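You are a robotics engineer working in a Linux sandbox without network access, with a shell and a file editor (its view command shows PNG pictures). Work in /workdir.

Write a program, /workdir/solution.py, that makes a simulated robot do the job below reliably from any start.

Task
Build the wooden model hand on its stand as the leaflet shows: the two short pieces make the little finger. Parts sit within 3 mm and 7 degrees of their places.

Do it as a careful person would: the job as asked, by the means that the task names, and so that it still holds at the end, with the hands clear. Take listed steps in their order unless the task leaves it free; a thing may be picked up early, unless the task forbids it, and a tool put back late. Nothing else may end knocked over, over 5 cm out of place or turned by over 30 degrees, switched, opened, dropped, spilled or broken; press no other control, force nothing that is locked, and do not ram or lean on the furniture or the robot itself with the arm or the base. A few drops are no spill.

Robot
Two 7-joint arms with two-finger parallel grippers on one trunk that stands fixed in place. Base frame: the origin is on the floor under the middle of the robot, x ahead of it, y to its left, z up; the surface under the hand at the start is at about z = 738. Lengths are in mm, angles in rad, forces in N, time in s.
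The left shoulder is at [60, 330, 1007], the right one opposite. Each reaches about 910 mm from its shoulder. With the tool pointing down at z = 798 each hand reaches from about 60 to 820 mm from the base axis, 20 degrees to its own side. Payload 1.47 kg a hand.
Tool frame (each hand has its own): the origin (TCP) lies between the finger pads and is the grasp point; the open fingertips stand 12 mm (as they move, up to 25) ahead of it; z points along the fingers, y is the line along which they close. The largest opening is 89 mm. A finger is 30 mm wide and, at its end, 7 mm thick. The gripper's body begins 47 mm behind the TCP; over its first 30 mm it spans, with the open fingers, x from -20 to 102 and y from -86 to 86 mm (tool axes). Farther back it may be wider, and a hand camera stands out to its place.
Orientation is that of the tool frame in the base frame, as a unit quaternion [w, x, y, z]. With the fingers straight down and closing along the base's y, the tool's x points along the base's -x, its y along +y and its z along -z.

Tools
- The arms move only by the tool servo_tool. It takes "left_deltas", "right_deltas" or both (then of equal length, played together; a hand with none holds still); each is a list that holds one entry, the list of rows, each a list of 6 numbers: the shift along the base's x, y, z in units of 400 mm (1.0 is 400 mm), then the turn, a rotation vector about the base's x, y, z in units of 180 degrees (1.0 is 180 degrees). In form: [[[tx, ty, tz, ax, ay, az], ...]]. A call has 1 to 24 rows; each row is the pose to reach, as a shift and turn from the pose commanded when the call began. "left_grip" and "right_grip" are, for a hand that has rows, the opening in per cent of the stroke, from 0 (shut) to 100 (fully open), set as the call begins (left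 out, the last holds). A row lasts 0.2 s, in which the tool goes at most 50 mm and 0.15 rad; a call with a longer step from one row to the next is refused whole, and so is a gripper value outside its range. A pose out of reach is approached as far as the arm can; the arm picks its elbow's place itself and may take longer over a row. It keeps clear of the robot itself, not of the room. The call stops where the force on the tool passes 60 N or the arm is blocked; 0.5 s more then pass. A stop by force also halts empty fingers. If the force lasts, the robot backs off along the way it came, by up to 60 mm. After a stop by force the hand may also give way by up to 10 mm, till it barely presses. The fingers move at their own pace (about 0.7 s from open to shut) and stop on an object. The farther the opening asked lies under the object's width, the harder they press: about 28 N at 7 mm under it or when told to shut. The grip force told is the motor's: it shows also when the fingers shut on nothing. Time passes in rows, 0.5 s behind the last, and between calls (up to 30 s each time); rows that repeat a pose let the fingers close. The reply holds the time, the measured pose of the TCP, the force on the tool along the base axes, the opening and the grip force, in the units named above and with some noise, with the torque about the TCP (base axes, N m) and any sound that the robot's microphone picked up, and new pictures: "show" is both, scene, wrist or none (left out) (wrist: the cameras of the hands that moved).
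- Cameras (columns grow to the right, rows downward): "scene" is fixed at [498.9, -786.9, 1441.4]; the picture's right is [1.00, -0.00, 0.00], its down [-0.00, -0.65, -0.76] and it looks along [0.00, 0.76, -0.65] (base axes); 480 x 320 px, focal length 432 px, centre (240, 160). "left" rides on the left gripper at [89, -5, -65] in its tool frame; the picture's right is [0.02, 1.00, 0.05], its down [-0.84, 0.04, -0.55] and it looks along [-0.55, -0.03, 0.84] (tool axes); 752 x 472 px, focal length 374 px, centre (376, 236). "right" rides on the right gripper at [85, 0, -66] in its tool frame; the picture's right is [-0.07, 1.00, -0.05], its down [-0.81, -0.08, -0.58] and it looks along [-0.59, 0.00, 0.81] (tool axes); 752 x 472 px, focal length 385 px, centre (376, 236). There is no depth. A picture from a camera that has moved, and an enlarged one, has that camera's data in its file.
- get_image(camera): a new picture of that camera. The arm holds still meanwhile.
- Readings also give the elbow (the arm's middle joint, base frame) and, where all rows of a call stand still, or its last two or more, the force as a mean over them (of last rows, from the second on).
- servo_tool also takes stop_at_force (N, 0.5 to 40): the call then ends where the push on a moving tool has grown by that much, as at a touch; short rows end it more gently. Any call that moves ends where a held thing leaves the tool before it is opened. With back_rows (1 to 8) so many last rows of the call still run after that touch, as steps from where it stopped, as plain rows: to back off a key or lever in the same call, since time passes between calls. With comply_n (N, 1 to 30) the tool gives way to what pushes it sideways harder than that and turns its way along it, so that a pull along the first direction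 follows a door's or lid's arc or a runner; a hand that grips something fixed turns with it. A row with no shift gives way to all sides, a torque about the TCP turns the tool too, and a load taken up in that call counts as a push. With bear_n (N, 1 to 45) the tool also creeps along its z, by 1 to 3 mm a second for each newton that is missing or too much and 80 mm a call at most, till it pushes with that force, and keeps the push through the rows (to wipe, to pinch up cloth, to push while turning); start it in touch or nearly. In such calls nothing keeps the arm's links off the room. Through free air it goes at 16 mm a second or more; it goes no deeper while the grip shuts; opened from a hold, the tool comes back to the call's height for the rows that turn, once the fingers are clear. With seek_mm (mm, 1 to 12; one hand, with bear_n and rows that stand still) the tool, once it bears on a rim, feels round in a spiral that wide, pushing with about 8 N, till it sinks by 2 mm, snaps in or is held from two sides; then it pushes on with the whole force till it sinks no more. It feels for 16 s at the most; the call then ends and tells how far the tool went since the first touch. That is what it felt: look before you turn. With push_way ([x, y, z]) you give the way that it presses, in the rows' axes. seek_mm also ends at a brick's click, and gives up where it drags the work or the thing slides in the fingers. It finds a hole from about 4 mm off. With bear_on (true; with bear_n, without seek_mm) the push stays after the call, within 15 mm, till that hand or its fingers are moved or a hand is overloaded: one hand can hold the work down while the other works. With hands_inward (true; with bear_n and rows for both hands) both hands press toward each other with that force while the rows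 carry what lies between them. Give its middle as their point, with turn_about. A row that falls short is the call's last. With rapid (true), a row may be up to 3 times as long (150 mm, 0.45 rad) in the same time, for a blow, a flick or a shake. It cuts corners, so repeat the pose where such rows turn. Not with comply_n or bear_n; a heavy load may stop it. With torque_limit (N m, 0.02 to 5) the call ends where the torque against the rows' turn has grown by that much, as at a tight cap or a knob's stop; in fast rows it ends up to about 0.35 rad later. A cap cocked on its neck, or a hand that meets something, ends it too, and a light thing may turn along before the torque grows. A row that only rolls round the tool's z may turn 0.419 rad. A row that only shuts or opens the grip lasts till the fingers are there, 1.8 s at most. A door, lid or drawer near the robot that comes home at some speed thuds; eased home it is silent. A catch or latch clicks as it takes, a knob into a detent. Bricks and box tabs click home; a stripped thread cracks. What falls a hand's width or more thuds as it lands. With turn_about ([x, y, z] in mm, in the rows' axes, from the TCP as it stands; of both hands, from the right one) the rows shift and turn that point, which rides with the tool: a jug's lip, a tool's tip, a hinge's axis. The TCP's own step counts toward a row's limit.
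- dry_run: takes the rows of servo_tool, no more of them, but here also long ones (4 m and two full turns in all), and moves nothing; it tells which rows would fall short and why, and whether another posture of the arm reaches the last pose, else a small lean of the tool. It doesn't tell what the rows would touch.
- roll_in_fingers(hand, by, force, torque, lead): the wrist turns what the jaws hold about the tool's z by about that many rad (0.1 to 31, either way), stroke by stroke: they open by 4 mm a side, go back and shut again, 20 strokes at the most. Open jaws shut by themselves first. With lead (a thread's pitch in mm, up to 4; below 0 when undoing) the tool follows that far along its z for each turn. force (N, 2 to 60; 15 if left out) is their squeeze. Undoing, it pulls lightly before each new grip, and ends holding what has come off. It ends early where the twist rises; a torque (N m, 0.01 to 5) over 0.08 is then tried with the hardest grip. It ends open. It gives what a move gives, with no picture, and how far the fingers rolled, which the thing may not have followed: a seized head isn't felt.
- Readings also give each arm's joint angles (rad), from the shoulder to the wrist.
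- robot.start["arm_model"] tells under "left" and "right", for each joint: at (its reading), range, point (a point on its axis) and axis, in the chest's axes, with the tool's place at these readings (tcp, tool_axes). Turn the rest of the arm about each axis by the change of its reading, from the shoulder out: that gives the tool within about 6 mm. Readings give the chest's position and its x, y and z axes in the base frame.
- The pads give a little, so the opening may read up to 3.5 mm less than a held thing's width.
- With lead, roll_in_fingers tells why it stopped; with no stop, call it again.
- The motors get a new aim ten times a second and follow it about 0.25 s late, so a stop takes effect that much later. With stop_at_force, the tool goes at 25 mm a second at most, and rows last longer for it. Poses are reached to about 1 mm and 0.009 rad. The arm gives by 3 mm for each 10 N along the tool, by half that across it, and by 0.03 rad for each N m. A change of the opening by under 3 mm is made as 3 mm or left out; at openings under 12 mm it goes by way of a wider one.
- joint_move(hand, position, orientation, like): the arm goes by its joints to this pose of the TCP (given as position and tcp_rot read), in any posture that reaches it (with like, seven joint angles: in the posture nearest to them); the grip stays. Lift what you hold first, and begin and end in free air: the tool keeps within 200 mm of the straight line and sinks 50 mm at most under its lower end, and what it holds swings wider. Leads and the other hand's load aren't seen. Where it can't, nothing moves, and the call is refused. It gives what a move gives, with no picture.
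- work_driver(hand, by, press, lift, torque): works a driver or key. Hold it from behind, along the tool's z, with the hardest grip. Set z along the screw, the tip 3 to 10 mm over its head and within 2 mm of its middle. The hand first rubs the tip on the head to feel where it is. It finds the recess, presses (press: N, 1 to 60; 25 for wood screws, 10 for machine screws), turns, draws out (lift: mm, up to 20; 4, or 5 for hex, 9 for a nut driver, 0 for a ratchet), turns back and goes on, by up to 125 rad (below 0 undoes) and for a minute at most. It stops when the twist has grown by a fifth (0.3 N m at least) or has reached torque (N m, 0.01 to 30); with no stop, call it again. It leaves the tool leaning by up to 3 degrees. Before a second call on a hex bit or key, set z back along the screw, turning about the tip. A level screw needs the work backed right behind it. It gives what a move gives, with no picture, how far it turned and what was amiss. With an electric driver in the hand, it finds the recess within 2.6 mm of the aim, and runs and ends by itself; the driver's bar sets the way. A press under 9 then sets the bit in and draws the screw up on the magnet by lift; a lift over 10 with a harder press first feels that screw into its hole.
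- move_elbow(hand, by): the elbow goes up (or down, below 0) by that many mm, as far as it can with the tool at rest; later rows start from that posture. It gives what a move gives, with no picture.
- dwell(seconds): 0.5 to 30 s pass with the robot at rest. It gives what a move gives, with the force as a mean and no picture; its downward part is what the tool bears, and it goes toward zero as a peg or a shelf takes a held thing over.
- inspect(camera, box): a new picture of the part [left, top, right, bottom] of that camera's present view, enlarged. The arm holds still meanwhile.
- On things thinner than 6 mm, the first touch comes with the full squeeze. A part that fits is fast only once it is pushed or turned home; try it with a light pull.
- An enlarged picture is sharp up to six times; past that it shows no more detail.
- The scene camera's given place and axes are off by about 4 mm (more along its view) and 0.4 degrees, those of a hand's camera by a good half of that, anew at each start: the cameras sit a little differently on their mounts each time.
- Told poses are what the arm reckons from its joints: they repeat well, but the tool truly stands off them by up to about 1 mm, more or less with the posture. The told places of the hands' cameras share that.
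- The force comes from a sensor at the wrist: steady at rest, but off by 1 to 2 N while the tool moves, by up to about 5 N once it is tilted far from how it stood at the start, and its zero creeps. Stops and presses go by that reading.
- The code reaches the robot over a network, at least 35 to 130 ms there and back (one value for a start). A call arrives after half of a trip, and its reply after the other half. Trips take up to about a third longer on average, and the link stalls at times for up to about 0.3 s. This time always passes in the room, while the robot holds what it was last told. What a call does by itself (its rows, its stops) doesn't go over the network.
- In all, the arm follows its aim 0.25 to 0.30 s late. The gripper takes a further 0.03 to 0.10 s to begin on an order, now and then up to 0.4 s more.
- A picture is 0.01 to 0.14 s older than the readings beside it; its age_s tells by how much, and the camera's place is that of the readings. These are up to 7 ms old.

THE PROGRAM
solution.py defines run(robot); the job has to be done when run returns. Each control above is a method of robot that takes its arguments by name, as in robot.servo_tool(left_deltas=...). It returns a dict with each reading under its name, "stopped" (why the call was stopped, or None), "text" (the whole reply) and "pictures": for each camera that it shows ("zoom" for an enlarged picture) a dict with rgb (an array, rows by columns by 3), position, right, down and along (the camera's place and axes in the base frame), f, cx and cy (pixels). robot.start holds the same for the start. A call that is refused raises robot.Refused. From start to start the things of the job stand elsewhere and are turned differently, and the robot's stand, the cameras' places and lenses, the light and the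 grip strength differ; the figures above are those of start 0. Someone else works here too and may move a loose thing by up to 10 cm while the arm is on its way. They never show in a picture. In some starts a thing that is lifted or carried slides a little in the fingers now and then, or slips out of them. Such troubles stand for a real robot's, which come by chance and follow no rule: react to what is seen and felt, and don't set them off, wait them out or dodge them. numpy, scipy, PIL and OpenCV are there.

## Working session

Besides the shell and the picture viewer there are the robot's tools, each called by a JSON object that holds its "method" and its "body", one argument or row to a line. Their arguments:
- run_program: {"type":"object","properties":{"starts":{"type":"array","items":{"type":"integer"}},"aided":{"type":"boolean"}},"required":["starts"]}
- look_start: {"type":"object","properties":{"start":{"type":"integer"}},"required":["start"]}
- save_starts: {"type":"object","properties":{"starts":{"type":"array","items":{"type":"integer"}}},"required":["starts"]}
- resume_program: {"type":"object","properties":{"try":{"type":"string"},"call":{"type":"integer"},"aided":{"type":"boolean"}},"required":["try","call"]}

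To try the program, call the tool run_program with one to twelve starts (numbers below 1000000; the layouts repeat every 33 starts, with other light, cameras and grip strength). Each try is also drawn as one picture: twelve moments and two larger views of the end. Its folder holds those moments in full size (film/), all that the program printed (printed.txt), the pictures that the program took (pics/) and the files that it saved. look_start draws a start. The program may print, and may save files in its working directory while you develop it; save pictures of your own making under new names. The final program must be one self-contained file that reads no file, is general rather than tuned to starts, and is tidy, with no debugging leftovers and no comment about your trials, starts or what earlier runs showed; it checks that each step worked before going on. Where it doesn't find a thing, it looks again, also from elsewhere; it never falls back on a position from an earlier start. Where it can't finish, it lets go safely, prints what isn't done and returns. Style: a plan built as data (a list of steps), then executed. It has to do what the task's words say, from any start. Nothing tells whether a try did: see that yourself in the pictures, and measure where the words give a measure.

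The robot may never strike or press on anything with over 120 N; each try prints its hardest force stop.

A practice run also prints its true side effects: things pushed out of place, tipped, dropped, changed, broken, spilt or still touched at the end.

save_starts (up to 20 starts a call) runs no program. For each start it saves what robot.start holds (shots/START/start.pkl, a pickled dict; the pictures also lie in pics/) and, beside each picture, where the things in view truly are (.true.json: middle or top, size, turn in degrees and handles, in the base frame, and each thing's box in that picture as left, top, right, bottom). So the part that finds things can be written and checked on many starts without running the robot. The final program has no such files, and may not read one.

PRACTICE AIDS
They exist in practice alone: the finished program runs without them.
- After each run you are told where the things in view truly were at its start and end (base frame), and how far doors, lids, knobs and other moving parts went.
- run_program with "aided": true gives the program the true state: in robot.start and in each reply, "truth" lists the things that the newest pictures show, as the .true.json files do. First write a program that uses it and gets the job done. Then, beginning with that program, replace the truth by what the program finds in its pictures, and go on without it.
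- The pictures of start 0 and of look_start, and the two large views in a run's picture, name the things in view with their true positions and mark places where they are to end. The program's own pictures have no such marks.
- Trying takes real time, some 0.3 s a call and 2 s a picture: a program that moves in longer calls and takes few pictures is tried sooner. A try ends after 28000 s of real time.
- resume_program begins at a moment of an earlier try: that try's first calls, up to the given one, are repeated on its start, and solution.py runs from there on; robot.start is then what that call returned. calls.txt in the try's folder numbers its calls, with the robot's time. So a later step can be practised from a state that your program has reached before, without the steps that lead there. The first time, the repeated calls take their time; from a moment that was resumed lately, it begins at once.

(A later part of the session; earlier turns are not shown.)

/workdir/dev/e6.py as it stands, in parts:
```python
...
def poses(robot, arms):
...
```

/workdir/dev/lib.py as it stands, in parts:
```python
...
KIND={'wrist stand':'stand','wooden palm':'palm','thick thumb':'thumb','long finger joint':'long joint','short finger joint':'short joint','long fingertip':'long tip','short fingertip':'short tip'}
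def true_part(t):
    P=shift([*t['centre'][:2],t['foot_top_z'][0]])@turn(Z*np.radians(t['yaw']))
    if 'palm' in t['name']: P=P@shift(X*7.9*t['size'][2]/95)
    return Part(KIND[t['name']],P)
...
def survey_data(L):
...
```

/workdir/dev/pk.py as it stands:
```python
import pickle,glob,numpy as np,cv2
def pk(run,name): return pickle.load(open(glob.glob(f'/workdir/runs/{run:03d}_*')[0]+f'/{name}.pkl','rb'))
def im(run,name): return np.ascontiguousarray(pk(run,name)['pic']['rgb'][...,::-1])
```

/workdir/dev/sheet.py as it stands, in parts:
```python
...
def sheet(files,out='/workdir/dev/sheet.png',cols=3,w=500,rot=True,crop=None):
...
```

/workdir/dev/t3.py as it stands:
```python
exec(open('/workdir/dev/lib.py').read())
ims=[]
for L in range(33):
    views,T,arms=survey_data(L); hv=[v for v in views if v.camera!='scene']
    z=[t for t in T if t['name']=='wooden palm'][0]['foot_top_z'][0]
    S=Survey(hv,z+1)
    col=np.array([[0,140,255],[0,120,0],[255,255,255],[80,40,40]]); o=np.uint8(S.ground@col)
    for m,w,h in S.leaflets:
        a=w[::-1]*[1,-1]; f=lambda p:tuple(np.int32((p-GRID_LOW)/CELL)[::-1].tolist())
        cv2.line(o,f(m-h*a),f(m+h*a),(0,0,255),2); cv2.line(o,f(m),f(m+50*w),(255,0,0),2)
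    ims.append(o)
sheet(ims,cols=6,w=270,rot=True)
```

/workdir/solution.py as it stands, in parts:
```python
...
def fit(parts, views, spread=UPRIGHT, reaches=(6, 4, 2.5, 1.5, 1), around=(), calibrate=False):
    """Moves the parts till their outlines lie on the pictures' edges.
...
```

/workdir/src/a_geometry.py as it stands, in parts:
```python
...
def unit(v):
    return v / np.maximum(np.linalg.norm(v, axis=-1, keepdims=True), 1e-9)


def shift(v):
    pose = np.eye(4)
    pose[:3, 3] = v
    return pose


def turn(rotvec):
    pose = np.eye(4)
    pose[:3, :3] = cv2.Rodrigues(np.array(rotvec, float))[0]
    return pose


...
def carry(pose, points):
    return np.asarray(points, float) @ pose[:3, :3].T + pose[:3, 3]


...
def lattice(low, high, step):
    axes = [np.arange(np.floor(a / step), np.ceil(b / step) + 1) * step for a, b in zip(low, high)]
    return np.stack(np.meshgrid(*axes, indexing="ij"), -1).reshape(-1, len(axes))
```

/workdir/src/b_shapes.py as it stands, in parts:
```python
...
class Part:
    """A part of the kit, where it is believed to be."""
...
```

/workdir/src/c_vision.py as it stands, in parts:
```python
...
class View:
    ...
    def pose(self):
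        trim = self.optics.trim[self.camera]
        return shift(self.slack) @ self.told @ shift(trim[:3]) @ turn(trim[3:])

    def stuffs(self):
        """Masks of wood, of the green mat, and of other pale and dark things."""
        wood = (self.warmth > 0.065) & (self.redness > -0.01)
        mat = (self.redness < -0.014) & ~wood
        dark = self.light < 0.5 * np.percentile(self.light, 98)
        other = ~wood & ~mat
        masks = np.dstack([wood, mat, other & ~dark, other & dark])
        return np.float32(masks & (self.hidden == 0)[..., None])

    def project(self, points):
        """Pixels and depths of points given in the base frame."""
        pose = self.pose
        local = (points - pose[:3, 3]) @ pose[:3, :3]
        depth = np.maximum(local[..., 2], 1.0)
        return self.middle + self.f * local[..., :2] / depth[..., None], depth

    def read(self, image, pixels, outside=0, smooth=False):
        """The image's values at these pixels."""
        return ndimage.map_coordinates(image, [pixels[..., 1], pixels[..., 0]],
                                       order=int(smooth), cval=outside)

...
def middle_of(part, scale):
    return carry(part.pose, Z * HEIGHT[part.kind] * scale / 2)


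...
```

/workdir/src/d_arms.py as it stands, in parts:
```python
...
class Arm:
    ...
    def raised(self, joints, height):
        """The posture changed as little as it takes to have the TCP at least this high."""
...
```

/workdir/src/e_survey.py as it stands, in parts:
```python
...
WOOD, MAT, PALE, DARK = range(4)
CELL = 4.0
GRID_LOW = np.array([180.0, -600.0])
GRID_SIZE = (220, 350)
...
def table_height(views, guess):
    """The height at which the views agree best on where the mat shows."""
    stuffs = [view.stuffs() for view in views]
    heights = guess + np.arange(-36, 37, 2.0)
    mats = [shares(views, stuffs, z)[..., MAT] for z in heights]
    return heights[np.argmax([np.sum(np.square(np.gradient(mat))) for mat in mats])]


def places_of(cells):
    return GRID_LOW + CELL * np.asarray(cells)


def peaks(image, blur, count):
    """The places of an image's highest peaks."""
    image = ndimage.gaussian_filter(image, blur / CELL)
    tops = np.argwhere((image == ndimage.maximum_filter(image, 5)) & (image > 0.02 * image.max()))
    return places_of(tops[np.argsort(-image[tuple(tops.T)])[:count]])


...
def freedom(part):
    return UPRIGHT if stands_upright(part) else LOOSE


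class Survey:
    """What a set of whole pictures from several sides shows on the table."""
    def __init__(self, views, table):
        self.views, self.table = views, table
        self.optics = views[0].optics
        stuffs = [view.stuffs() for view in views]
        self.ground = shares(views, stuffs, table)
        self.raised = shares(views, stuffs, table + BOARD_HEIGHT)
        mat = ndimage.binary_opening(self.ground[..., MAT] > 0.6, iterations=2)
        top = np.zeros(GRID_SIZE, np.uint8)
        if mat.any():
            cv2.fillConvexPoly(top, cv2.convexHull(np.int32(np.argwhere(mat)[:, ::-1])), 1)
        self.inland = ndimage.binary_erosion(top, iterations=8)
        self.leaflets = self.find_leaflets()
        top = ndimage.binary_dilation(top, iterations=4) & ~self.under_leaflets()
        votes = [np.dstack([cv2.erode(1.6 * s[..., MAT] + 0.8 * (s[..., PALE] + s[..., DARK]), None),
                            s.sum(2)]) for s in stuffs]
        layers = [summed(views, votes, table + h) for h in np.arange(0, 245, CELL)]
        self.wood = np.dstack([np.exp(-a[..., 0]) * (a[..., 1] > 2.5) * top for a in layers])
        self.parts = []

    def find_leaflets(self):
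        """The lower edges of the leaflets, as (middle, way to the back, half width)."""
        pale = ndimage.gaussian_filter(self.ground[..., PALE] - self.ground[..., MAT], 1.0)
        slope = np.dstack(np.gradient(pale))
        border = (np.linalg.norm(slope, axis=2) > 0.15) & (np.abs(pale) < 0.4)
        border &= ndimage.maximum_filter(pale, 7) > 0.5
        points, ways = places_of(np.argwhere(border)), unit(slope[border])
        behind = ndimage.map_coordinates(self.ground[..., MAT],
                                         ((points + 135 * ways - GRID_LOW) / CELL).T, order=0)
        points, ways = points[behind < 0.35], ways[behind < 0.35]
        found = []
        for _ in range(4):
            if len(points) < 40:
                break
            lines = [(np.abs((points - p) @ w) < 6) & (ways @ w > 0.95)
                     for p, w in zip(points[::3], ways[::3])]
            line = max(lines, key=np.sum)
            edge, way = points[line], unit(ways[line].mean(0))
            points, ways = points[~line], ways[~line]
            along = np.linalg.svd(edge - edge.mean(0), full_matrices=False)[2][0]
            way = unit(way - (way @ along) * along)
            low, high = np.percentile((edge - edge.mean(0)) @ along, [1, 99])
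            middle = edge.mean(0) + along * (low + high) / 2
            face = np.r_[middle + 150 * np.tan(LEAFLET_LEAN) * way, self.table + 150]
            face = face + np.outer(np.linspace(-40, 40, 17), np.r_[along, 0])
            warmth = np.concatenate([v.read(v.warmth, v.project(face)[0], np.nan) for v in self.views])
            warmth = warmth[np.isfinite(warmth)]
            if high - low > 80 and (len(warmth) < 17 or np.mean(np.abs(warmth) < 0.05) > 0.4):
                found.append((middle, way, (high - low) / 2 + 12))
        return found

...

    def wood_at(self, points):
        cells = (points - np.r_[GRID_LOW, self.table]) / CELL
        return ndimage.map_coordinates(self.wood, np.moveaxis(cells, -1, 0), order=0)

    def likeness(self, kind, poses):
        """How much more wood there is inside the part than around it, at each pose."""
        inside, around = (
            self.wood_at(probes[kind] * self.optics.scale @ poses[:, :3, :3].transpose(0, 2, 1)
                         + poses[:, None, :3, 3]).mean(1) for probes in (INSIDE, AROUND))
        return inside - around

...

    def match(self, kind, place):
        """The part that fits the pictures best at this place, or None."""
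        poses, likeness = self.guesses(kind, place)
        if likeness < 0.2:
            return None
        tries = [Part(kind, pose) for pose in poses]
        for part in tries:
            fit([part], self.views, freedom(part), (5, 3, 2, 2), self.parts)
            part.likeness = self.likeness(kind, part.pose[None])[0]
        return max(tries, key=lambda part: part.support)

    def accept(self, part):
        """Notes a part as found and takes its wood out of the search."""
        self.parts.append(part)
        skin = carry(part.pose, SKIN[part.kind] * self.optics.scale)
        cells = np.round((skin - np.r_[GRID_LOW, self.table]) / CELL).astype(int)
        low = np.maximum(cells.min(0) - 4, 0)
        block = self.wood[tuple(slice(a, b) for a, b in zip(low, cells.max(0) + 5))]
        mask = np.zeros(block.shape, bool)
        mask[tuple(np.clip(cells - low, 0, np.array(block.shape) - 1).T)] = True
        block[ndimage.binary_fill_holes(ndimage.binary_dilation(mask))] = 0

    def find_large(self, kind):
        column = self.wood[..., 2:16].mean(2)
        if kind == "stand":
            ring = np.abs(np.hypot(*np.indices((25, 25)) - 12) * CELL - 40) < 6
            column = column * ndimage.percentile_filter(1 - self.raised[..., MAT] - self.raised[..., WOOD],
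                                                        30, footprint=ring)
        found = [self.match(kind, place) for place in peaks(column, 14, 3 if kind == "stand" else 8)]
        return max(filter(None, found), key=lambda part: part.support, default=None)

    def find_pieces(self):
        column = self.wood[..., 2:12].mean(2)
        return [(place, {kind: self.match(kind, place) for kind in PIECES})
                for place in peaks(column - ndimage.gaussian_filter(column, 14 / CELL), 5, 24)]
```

View /workdir/dev/sheet.png

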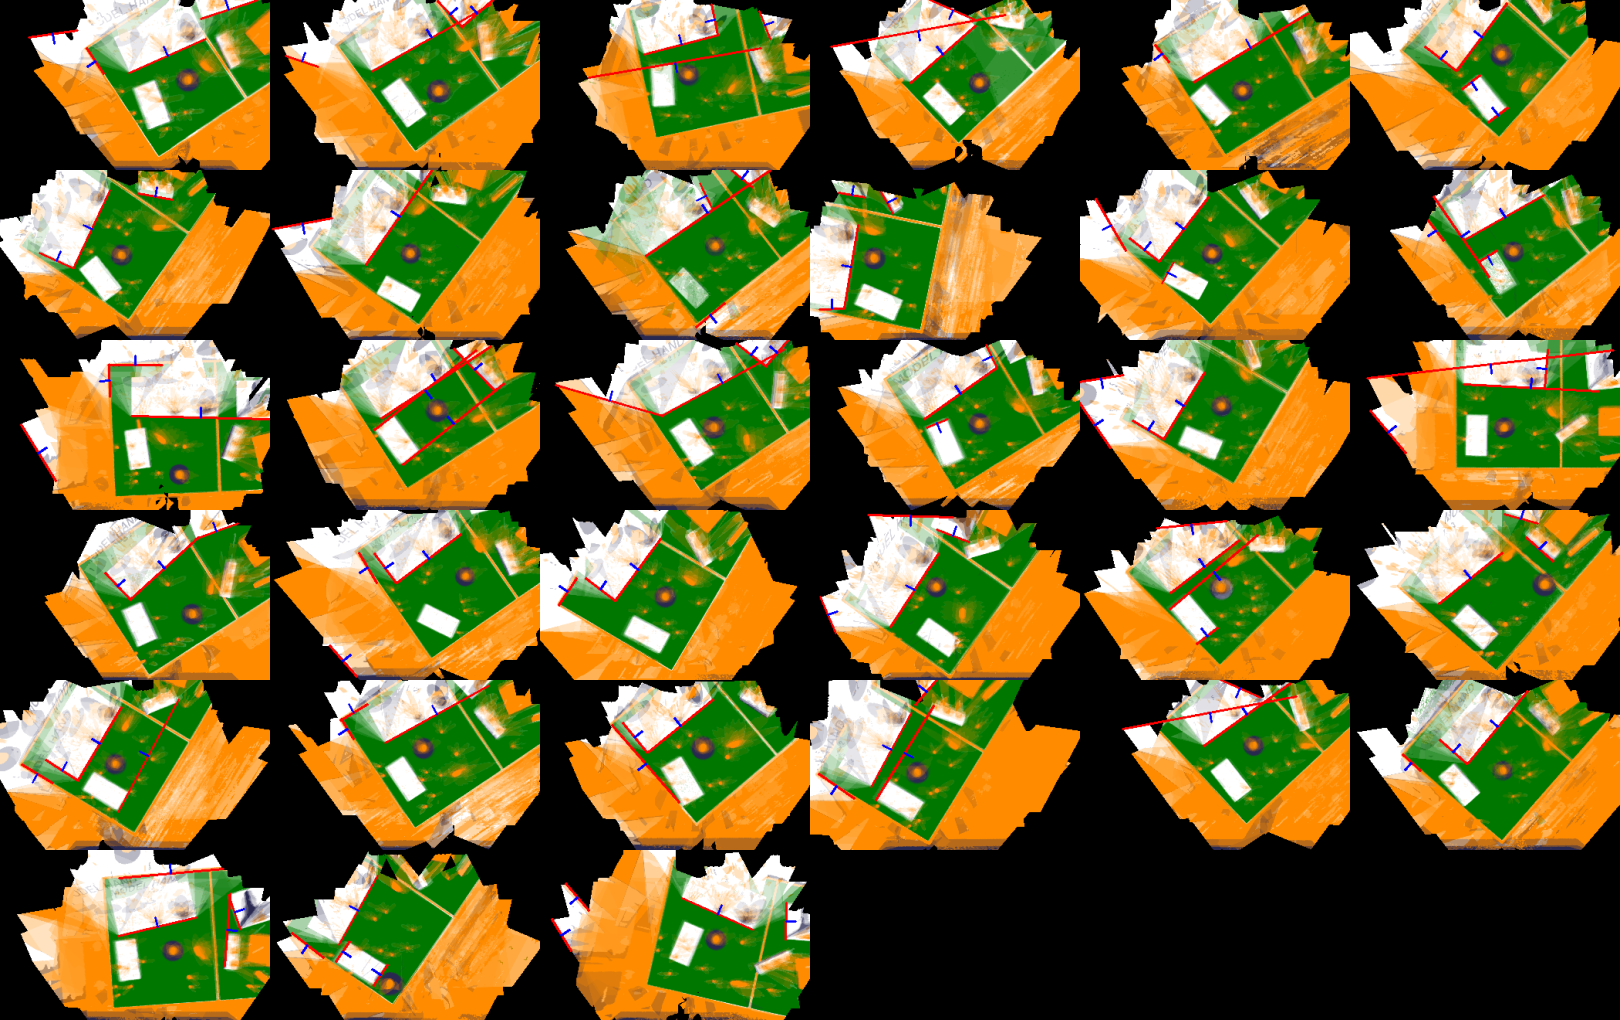

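```bash
cd /workdir && cat > dev/t1.py <<'EOF'
exec(open('/workdir/dev/lib.py').read())
rows=[]
for L in range(33):
    views,T,arms=survey_data(L)
    b=[t for t in T if t['name']=='peg board'][0]; s=[t for t in T if t['name']=='wrist stand'][0]
    P=carry(shift([*b['centre'][:2],b['foot_top_z'][0]+12])@turn(Z*np.radians(b['yaw'])),lattice([-36,-84,0],[36,84,0],6))
    a=np.linspace(0,6.28,100); M=np.c_[80*np.cos(a),80*np.sin(a),0*a]+[*s['centre'][:2],s['foot_top_z'][0]]
    for k,v in enumerate(views):
        if v.camera=='scene': continue
        r=[L,k]
        for Q in (P,M):
            px=v.project(Q)[0]; ok=v.read(v.hidden,px,1)==0
            r+=[np.median(v.read(m,px[ok])) if ok.mean()>.4 else np.nan for m in (v.redness*100,v.warmth*100,v.light/np.percentile(v.light,98))]
        rows.append(r)
r=np.array(rows); print(np.nanpercentile(r[:,2:],[0,2,10,50,90,98,100],axis=0))
print(r[r[:,2]<-1.2]); print(r[r[:,5]>-2.2])
EOF
python3 dev/t1.py
```

```text
[[ -1.75  -3.96   0.62 -10.01 -10.4    0.27]
 [ -1.34  -1.23   0.7   -8.4   -9.39   0.37]
 [ -0.27  -0.47   0.78  -7.4   -7.59   0.45]
 [  0.13   0.35   0.94  -5.78  -4.52   0.54]
 [  1.11   1.82   1.    -3.62  -2.35   0.62]
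 [  2.11   3.41   1.01  -2.17   0.46   0.66]
 [  3.03   4.56   1.04  -1.61   2.79   0.7 ]]
[[ 8.    2.   -1.42 -0.53  0.82 -7.19 -6.52  0.6 ]
 [ 8.    3.   -1.72 -0.55  0.8  -7.24 -6.55  0.61]
 [ 8.    6.   -1.7  -0.58  0.78 -7.49 -6.69  0.64]
 [ 8.    7.   -1.75 -0.64  0.75 -7.57 -6.75  0.6 ]
 [11.    1.   -1.3  -2.35  0.86 -7.9  -7.8   0.62]
 [11.    9.   -1.37 -1.45  0.83 -7.32 -6.37  0.63]
 [11.   10.   -1.36 -3.96  0.85 -7.47 -8.82  0.63]
 [11.   11.   -1.33 -1.4   0.85 -7.25 -6.32  0.65]
 [26.    1.   -1.25 -1.51  0.93 -6.09 -5.29  0.62]]
[[ 1.    3.   -0.01 -0.01  1.   -1.98 -1.23  0.58]
 [ 1.    9.    0.66  1.34  0.98 -2.02 -1.14  0.58]
 [ 3.    2.   -0.   -0.01  1.   -2.09 -0.85  0.56]
 [ 5.    3.   -0.    1.04  0.99 -2.12  2.61  0.61]
 [ 5.    8.     nan   nan   nan -2.13  2.26  0.51]
 [23.    1.    2.67  3.02  0.95 -1.79 -0.69  0.56]
 [23.   10.    3.03  3.51  0.84 -1.61 -0.5   0.54]]
```

```bash
cd /workdir && python3 - <<'EOF'
s=open('src/c_vision.py').read()
s=s.replace("mat = (self.redness < -0.014) & ~wood","mat = (self.redness < min(0.33 * np.percentile(self.redness, 4), -0.01)) & ~wood")
open('src/c_vision.py','w').write(s)
s=open('src/e_survey.py').read()
a=s.index('    def find_leaflets'); b=s.index('    def wood_at')
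s=s[:a]+'''    def find_leaflets(self):
        """The lower edges of the kit's leaflet and of one that stands to its right."""
        mat = self.ground[..., MAT]
        pale = ndimage.gaussian_filter(self.ground[..., PALE] - mat, 1.0)
        slope = np.dstack(np.gradient(pale))
        border = (np.linalg.norm(slope, axis=2) > 0.15) & (np.abs(pale) < 0.4)
        points, ways = places_of(np.argwhere(border)), unit(slope[border])
        likely = np.sum(ways * unit(points), 1) > 0.25
        likely &= (cells_at(mat, points - 10 * ways) > 0.6) & (cells_at(pale, points + 10 * ways) > 0.4)
        for depth in (60, 100, 135):
            likely &= cells_at(mat, points + depth * ways) < 0.5
        leaflets = []
        while len(leaflets) < 2 and likely.sum() > 20:
            leaflet = longest_edge(points[likely], ways[likely])
            if leaflet.half < 45:
                break
            leaflets.append(leaflet)
            likely &= (ways @ leaflet.back > 0.8) & ((points - leaflet.middle) @ leaflet.right > leaflet.half)
        return leaflets

    def under_leaflets(self):
        places = places_of(np.dstack(np.indices(GRID_SIZE)))
        under = np.zeros(GRID_SIZE, bool)
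        for middle, back, right, half in self.leaflets:
            under |= ((places - middle) @ back > 0) & (np.abs((places - middle) @ right) < half)
        return under

'''+s[b:]
s=s.replace('''def peaks(image''','''def cells_at(image, places):
    return ndimage.map_coordinates(image, ((places - GRID_LOW) / CELL).T, order=0)


Leaflet = namedtuple("Leaflet", "middle back right half")


def longest_edge(points, ways):
    """The longest straight run among border points that face the same way."""
    line = max(((np.abs((points - p) @ w) < 6) & (ways @ w > 0.95) for p, w in zip(points, ways)), key=np.sum)
    edge, back = points[line], unit(ways[line].mean(0))
    along = np.linalg.svd(edge - edge.mean(0), full_matrices=False)[2][0]
    back = unit(back - (back @ along) * along)
    right = back[::-1] * [1, -1]
    stations = np.sort((edge - edge.mean(0)) @ right)
    run = max(np.split(stations, np.flatnonzero(np.diff(stations) > 130) + 1), key=len)
    return Leaflet(edge.mean(0) + right * (run[0] + run[-1]) / 2, back, right, np.ptp(run) / 2 + 15)


def peaks(image''')
s=s.replace("ndimage.binary_dilation(top, iterations=4)","ndimage.binary_dilation(top, iterations=5)")
open('src/e_survey.py','w').write(s)
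EOF
python3 dev/t3.py
```

```text
Traceback (most recent call last):
  File "/workdir/dev/t3.py", line 8, in <module>
    for m,w,h in S.leaflets:
        ^^^^^
ValueError: too many values to unpack (expected 3)
```

View /workdir/dev/sheet.png

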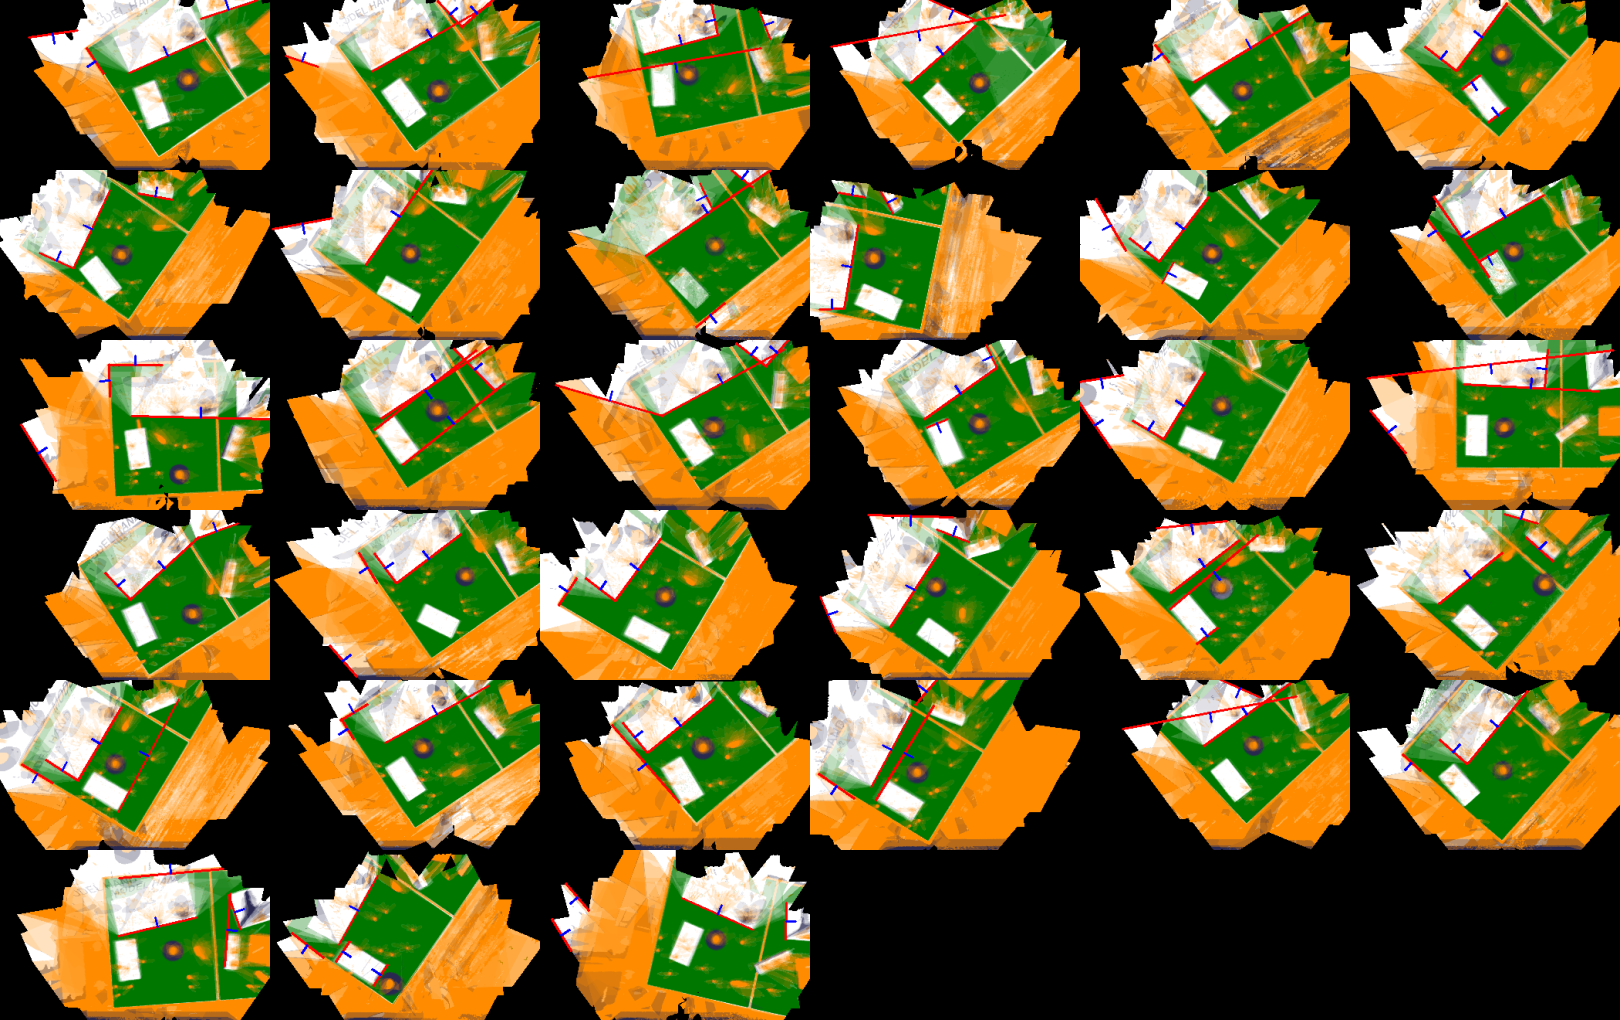

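```bash
cd /workdir && python3 - <<'EOF'
s=open('dev/t3.py').read()
s=s.replace("for m,w,h in","for m,w,_,h in").replace("ims=[]","ims=[];lf=[]")
s=s.replace("    ims.append(o)\n","""    ims.append(o)
    m,w,r,h=S.leaflets[0]; o0=np.r_[m-(h-15)*r,z]; up=np.r_[w*np.sin(LEAFLET_LEAN),np.cos(LEAFLET_LEAN)]
    G=o0+np.arange(0,440,2.)[None,:,None]*np.r_[r,0]+np.arange(340,0,-2.)[:,None,None]*up
    def q(v):
        px,d=v.project(G[::8,::8]); return np.mean(v.read(v.hidden,px,1)==0)**6*cv2.contourArea(cv2.convexHull(np.float32(px.reshape(-1,2))))
    v=max(views,key=q); lf.append(cv2.remap(np.ascontiguousarray(v.rgb[...,::-1]),np.float32(v.project(G)[0]),None,cv2.INTER_CUBIC))
""")
s+="sheet(lf,out='dev/sheet2.png',cols=7,w=220,rot=False)\n"
s=s.replace("cols=6,w=270","cols=7,w=200")
open('dev/t3.py','w').write(s)
EOF
python3 dev/t3.py
```

```text
(no output)
```

View /workdir/dev/sheet.png

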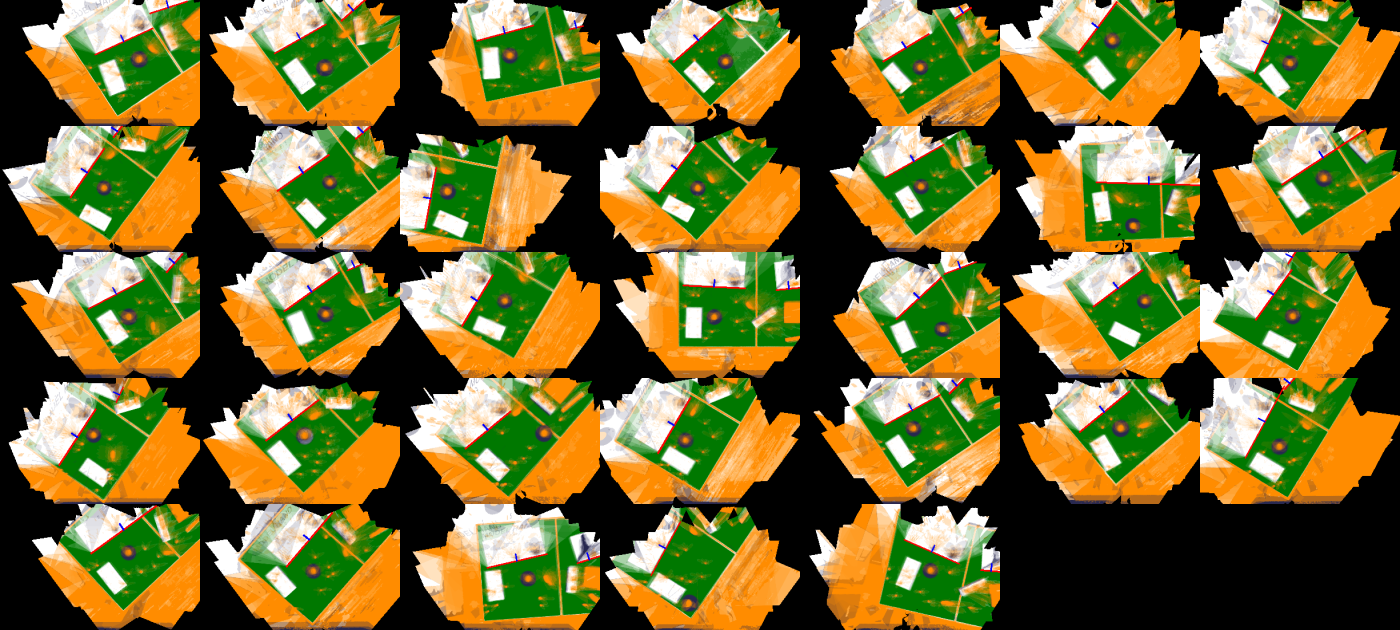

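View /workdir/dev/sheet2.png

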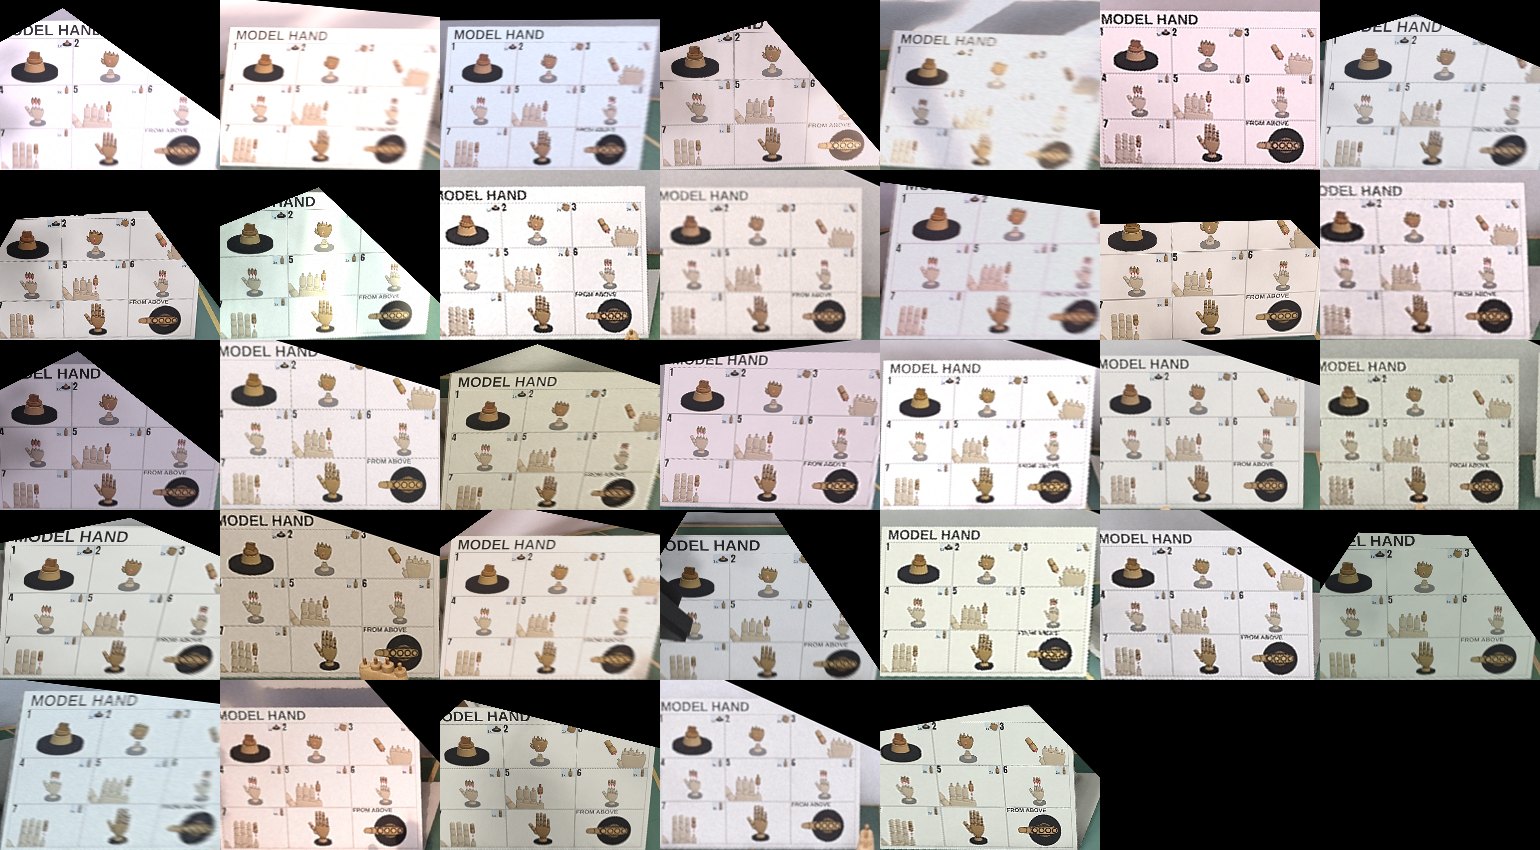

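```bash
cd /workdir
python3 - <<'EOF'
s=open('src/e_survey.py').read()
s=s.replace("        top = ndimage.binary_dilation(top, iterations=5) & ~self.under_leaflets()","        self.top = ndimage.binary_dilation(top, iterations=4) & ~self.under_leaflets()")
s=s.replace("(a[..., 1] > 2.5) * top for","(a[..., 1] > 2.5) for")
a=s.index('    def match(self'); b=s.index('    def accept')
s=s[:a]+'''    def match(self, kind, poses):
        """The part at that one of the poses which fits the pictures best."""
        tries = [Part(kind, pose) for pose in poses]
        near = [p for p in self.parts if np.linalg.norm(p.pose[:3, 3] - poses[0][:3, 3]) < 160]
        for part in tries:
            fit([part], self.views, freedom(part), (5, 3, 2, 2), near)
        return max(tries, key=self.merit)

    def merit(self, part):
        return part.support + 0.5 * self.likeness(part.kind, part.pose[None])[0]

'''+s[b:]
a=s.index('    def find_large')
s=s[:a]+'''    def find_large(self, kind):
        """The stand or the loose palm, or None."""
        column = self.wood[..., 2:16].mean(2)
        if kind == "stand":
            ring = np.abs(np.hypot(*np.indices((25, 25)) - 12) * CELL - 40) < 6
            plain = self.raised[..., PALE] + self.raised[..., DARK]
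            column = column * ndimage.percentile_filter(plain, 30, footprint=ring)
        column = (column - ndimage.gaussian_filter(column, 40 / CELL)) * self.top
        guesses = sorted((self.guesses(kind, place) for place in peaks(column, 12, 12)), key=lambda g: -g[1])
        found = [self.match(kind, poses) for poses, likeness in guesses[:2] if likeness > 0.25]
        return max((part for part in found if self.merit(part) > 0.55), key=self.merit, default=None)

    def find_pieces(self, wanted):
        """Accepts as many of the wanted finger pieces as can be made out."""
        column = self.wood[..., 2:12].mean(2) + self.wood[..., 2:4].mean(2) / 2
        column = (column - ndimage.grey_opening(column, 9)) * self.top
        tries = []
        for place in peaks(column, 4, 30):
            guesses = {kind: self.guesses(kind, place) for kind in set(wanted)}
            enough = max([0.35] + [likeness - 0.22 for _, likeness in guesses.values()])
            tries += [self.match(kind, poses) for kind, (poses, likeness) in guesses.items() if likeness > enough]
        self.tries = [(self.merit(p), p) for p in tries]
        wanted = list(wanted)
        while tries:
            best = max(tries, key=self.merit)
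            if self.merit(best) < 0.62:
                break
            self.accept(best)
            wanted.remove(best.kind)
            middle = middle_of(best, self.optics.scale)
            tries = [part for part in tries if part.kind in wanted
                     and np.linalg.norm((middle_of(part, self.optics.scale) - middle)[:2]) > 13]


'''
open('src/e_survey.py','w').write(s)
EOF
cat > dev/t2.py <<'EOF'
import os; os.environ['OMP_NUM_THREADS']=os.environ['OPENBLAS_NUM_THREADS']='1'
exec(open('/workdir/dev/lib.py').read()); cv2.setNumThreads(1)
W=['thumb','short joint','short tip']+['long joint','long tip']*3
for L in map(int,sys.argv[1:]):
    views,T,arms=survey_data(L); hv=[v for v in views if v.camera!='scene']; op=hv[0].optics
    tp=[t for t in T if t['name'] in KIND]; t0=time.time()
    z=table_height(hv,738); S=Survey(hv,z)
    st=S.find_large('stand')
    if not st: print('L',L,'NO STAND'); continue
    S.accept(st); pa=S.find_large('palm')
    if not pa: print('L',L,'NO PALM'); continue
    s0=(st.support,pa.support)
    fit([st,pa],hv,[20,20,6,1e-4,1e-4,.5],(7,6,5,4,3,3,2,2),calibrate=True)
    tr={KIND[t['name']]:t for t in tp}
    S=Survey(hv,st.pose[2,3]); S.accept(st); S.accept(pa); S.find_pieces(W)
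    o=[];ms=[];mg=[];er=[]
    dist=lambda p,t:np.linalg.norm(middle_of(p,op.scale)[:2]-t['centre'][:2])
    for t in tp:
        if KIND[t['name']] not in W: continue
        p=min(S.parts,key=lambda p:dist(p,t)); e=np.linalg.norm(middle_of(p,op.scale)-t['centre'])
        al=sorted([(round(m,2).item(),q.kind) for m,q in S.tries if dist(q,t)<14],reverse=True)
        if e>5 or p.kind!=KIND[t['name']]: o.append((t['name'],t['centre'],p.kind,round(e),al[:3]))
        else: ms.append(al[0][0]); er.append(e); mg.append(al[0][0]-max([0]+[m for m,k in al if k!=p.kind]))
    ph=max([0]+[m for m,q in S.tries if min(dist(q,t) for t in tp)>14])
    print('L%2d ds %+.3f sup %.2f %.2f'%(L,op.scale-tr['palm']['size'][0]/102.3,*s0),[round(np.linalg.norm(p.pose[:3,3]-true_part(tr[p.kind]).pose[:3,3]),1).item() for p in (st,pa)],'min %.2f margin %.2f phantom %.2f err %.1f t %d'%(min(ms),min(mg),ph,max(er),time.time()-t0),*o,flush=True)
EOF
(python3 dev/t2.py $(seq 0 2 32) > /tmp/a.txt 2>&1 & python3 dev/t2.py $(seq 1 2 32) > /tmp/b.txt 2>&1; wait); sort /tmp/a.txt /tmp/b.txt
```

```text
L 0 ds -0.006 sup 0.38 0.38 [0.7, 1.2] min 1.14 margin 0.19 phantom 0.94 err 1.3 t 17 ('long fingertip', [585.0, 16.0, 776.0], 'short tip', 7, [(1.24, 'short tip'), (1.16, 'long tip'), (0.97, 'short joint')]) ('short fingertip', [431.0, 66.0, 757.0], 'long tip', 7, [(1.13, 'short tip'), (0.95, 'short joint'), (0.94, 'long tip')])
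L 1 ds -0.004 sup 0.38 0.40 [1.3, 2.2] min 0.93 margin 0.08 phantom 1.00 err 2.6 t 16 ('short fingertip', [487.0, 204.0, 755.0], 'long joint', 41, [(0.97, 'short tip'), (0.81, 'long tip'), (0.64, 'thumb')])
L 2 ds +0.001 sup 0.70 0.67 [1.6, 1.2] min 1.12 margin 0.14 phantom 0.90 err 2.3 t 16
L 3 NO PALM
L 31 NO PALM
L 4 ds -0.005 sup 0.33 0.22 [0.5, 1.9] min 1.19 margin 0.18 phantom 0.89 err 1.5 t 17
L 5 ds -0.004 sup 0.66 0.69 [2.2, 2.5] min 0.92 margin 0.08 phantom 0.88 err 3.4 t 14
L 6 ds +0.005 sup 0.69 0.61 [0.8, 0.9] min 1.16 margin 0.23 phantom 0.89 err 2.1 t 16
L 7 ds -0.005 sup 0.30 0.38 [1.3, 2.6] min 1.18 margin 0.08 phantom 0.97 err 3.1 t 17
L 8 ds -0.006 sup 0.27 0.26 [1.1, 1.9] min 1.01 margin 0.14 phantom 1.06 err 1.6 t 19 ('short fingertip', [552.0, -289.0, 762.0], 'thumb', 79, [(0.87, 'short tip'), (0.71, 'short joint'), (0.54, 'long joint')])
L 9 ds -0.001 sup 0.61 0.53 [0.6, 0.5] min 1.09 margin 0.09 phantom 0.98 err 1.5 t 18 ('long fingertip', [429.0, 485.0, 770.0], 'short tip', 7, [(1.2, 'short tip'), (1.15, 'long tip'), (1.0, 'short joint')]) ('short fingertip', [434.0, 352.0, 739.0], 'short joint', 49, [(0.98, 'short tip'), (0.98, 'short joint'), (0.69, 'long joint')])
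L10 ds -0.009 sup 0.52 0.63 [1.9, 1.6] min 1.14 margin 0.13 phantom 0.92 err 2.3 t 19
L11 ds -0.005 sup 0.40 0.27 [0.9, 1.8] min 1.08 margin 0.19 phantom 0.97 err 1.4 t 19
L12 ds +0.008 sup 0.38 0.64 [1.7, 0.8] min 1.11 margin 0.07 phantom 0.94 err 2.1 t 18
L13 ds -0.006 sup 0.40 0.41 [0.6, 1.1] min 1.14 margin 0.10 phantom 0.86 err 2.4 t 20
L14 ds -0.007 sup 0.32 0.48 [0.5, 0.6] min 0.99 margin 0.08 phantom 0.92 err 1.2 t 18
L15 ds +0.006 sup 0.66 0.62 [1.2, 1.5] min 1.18 margin 0.21 phantom 0.94 err 2.4 t 17
L16 ds +0.004 sup 0.26 0.31 [1.1, 1.7] min 1.17 margin 0.21 phantom 0.96 err 1.8 t 18
L17 ds +0.002 sup 0.68 0.62 [0.6, 0.7] min 1.21 margin 0.22 phantom 0.92 err 1.7 t 19
L18 ds +0.004 sup 0.40 0.48 [0.4, 0.9] min 1.16 margin 0.18 phantom 1.06 err 1.5 t 18 ('long finger joint', [316.0, 91.0, 757.0], 'long tip', 59, [(0.93, 'long tip'), (0.8, 'thumb'), (0.69, 'long joint')]) ('short fingertip', [455.0, -243.0, 752.0], 'stand', 77, [(1.06, 'short tip'), (0.89, 'short joint'), (0.61, 'long joint')])
L19 ds -0.005 sup 0.23 0.32 [0.5, 1.2] min 1.26 margin 0.22 phantom 0.84 err 1.4 t 16
L20 ds -0.002 sup 0.57 0.64 [1.0, 1.2] min 1.30 margin 0.23 phantom 0.96 err 2.6 t 18 ('long finger joint', [280.0, 208.0, 753.0], 'short tip', 123, [])
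L21 ds +0.002 sup 0.32 0.38 [1.3, 0.8] min 0.94 margin 0.11 phantom 0.87 err 2.3 t 18 ('long fingertip', [415.0, 363.0, 761.0], 'long tip', 172, [(0.81, 'short tip'), (0.72, 'thumb'), (0.66, 'short joint')]) ('short fingertip', [388.0, 327.0, 755.0], 'long tip', 127, [])
L22 ds +0.006 sup 0.35 0.48 [0.8, 1.0] min 1.13 margin 0.24 phantom 0.91 err 2.1 t 16
L23 ds +0.001 sup 0.45 0.47 [0.6, 1.1] min 1.05 margin 0.05 phantom 0.95 err 3.3 t 18
L24 ds +0.002 sup 0.53 0.69 [0.8, 1.5] min 1.17 margin 0.14 phantom 1.00 err 2.7 t 17 ('long finger joint', [341.0, 213.0, 769.0], 'long joint', 56, [(0.93, 'long tip'), (0.73, 'thumb'), (0.6, 'short joint')])
L25 ds -0.008 sup 0.65 0.74 [0.8, 1.5] min 1.23 margin 0.22 phantom 0.80 err 2.1 t 18
L26 ds -0.003 sup 0.35 0.44 [0.9, 1.0] min 1.15 margin 0.17 phantom 0.73 err 1.5 t 15
L27 ds +0.001 sup 0.57 0.58 [0.3, 0.8] min 1.10 margin 0.09 phantom 0.99 err 1.7 t 17
L28 ds -0.003 sup 0.35 0.47 [0.9, 1.6] min 1.18 margin 0.25 phantom 0.99 err 1.6 t 19
L29 ds -0.007 sup 0.36 0.35 [0.9, 1.3] min 1.09 margin 0.12 phantom 1.01 err 1.8 t 20
L30 ds +0.005 sup 0.64 0.64 [0.9, 1.0] min 1.20 margin 0.13 phantom 0.98 err 2.3 t 19
L32 ds -0.010 sup 0.54 0.64 [0.9, 1.5] min 1.23 margin 0.18 phantom 0.84 err 1.2 t 19
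```

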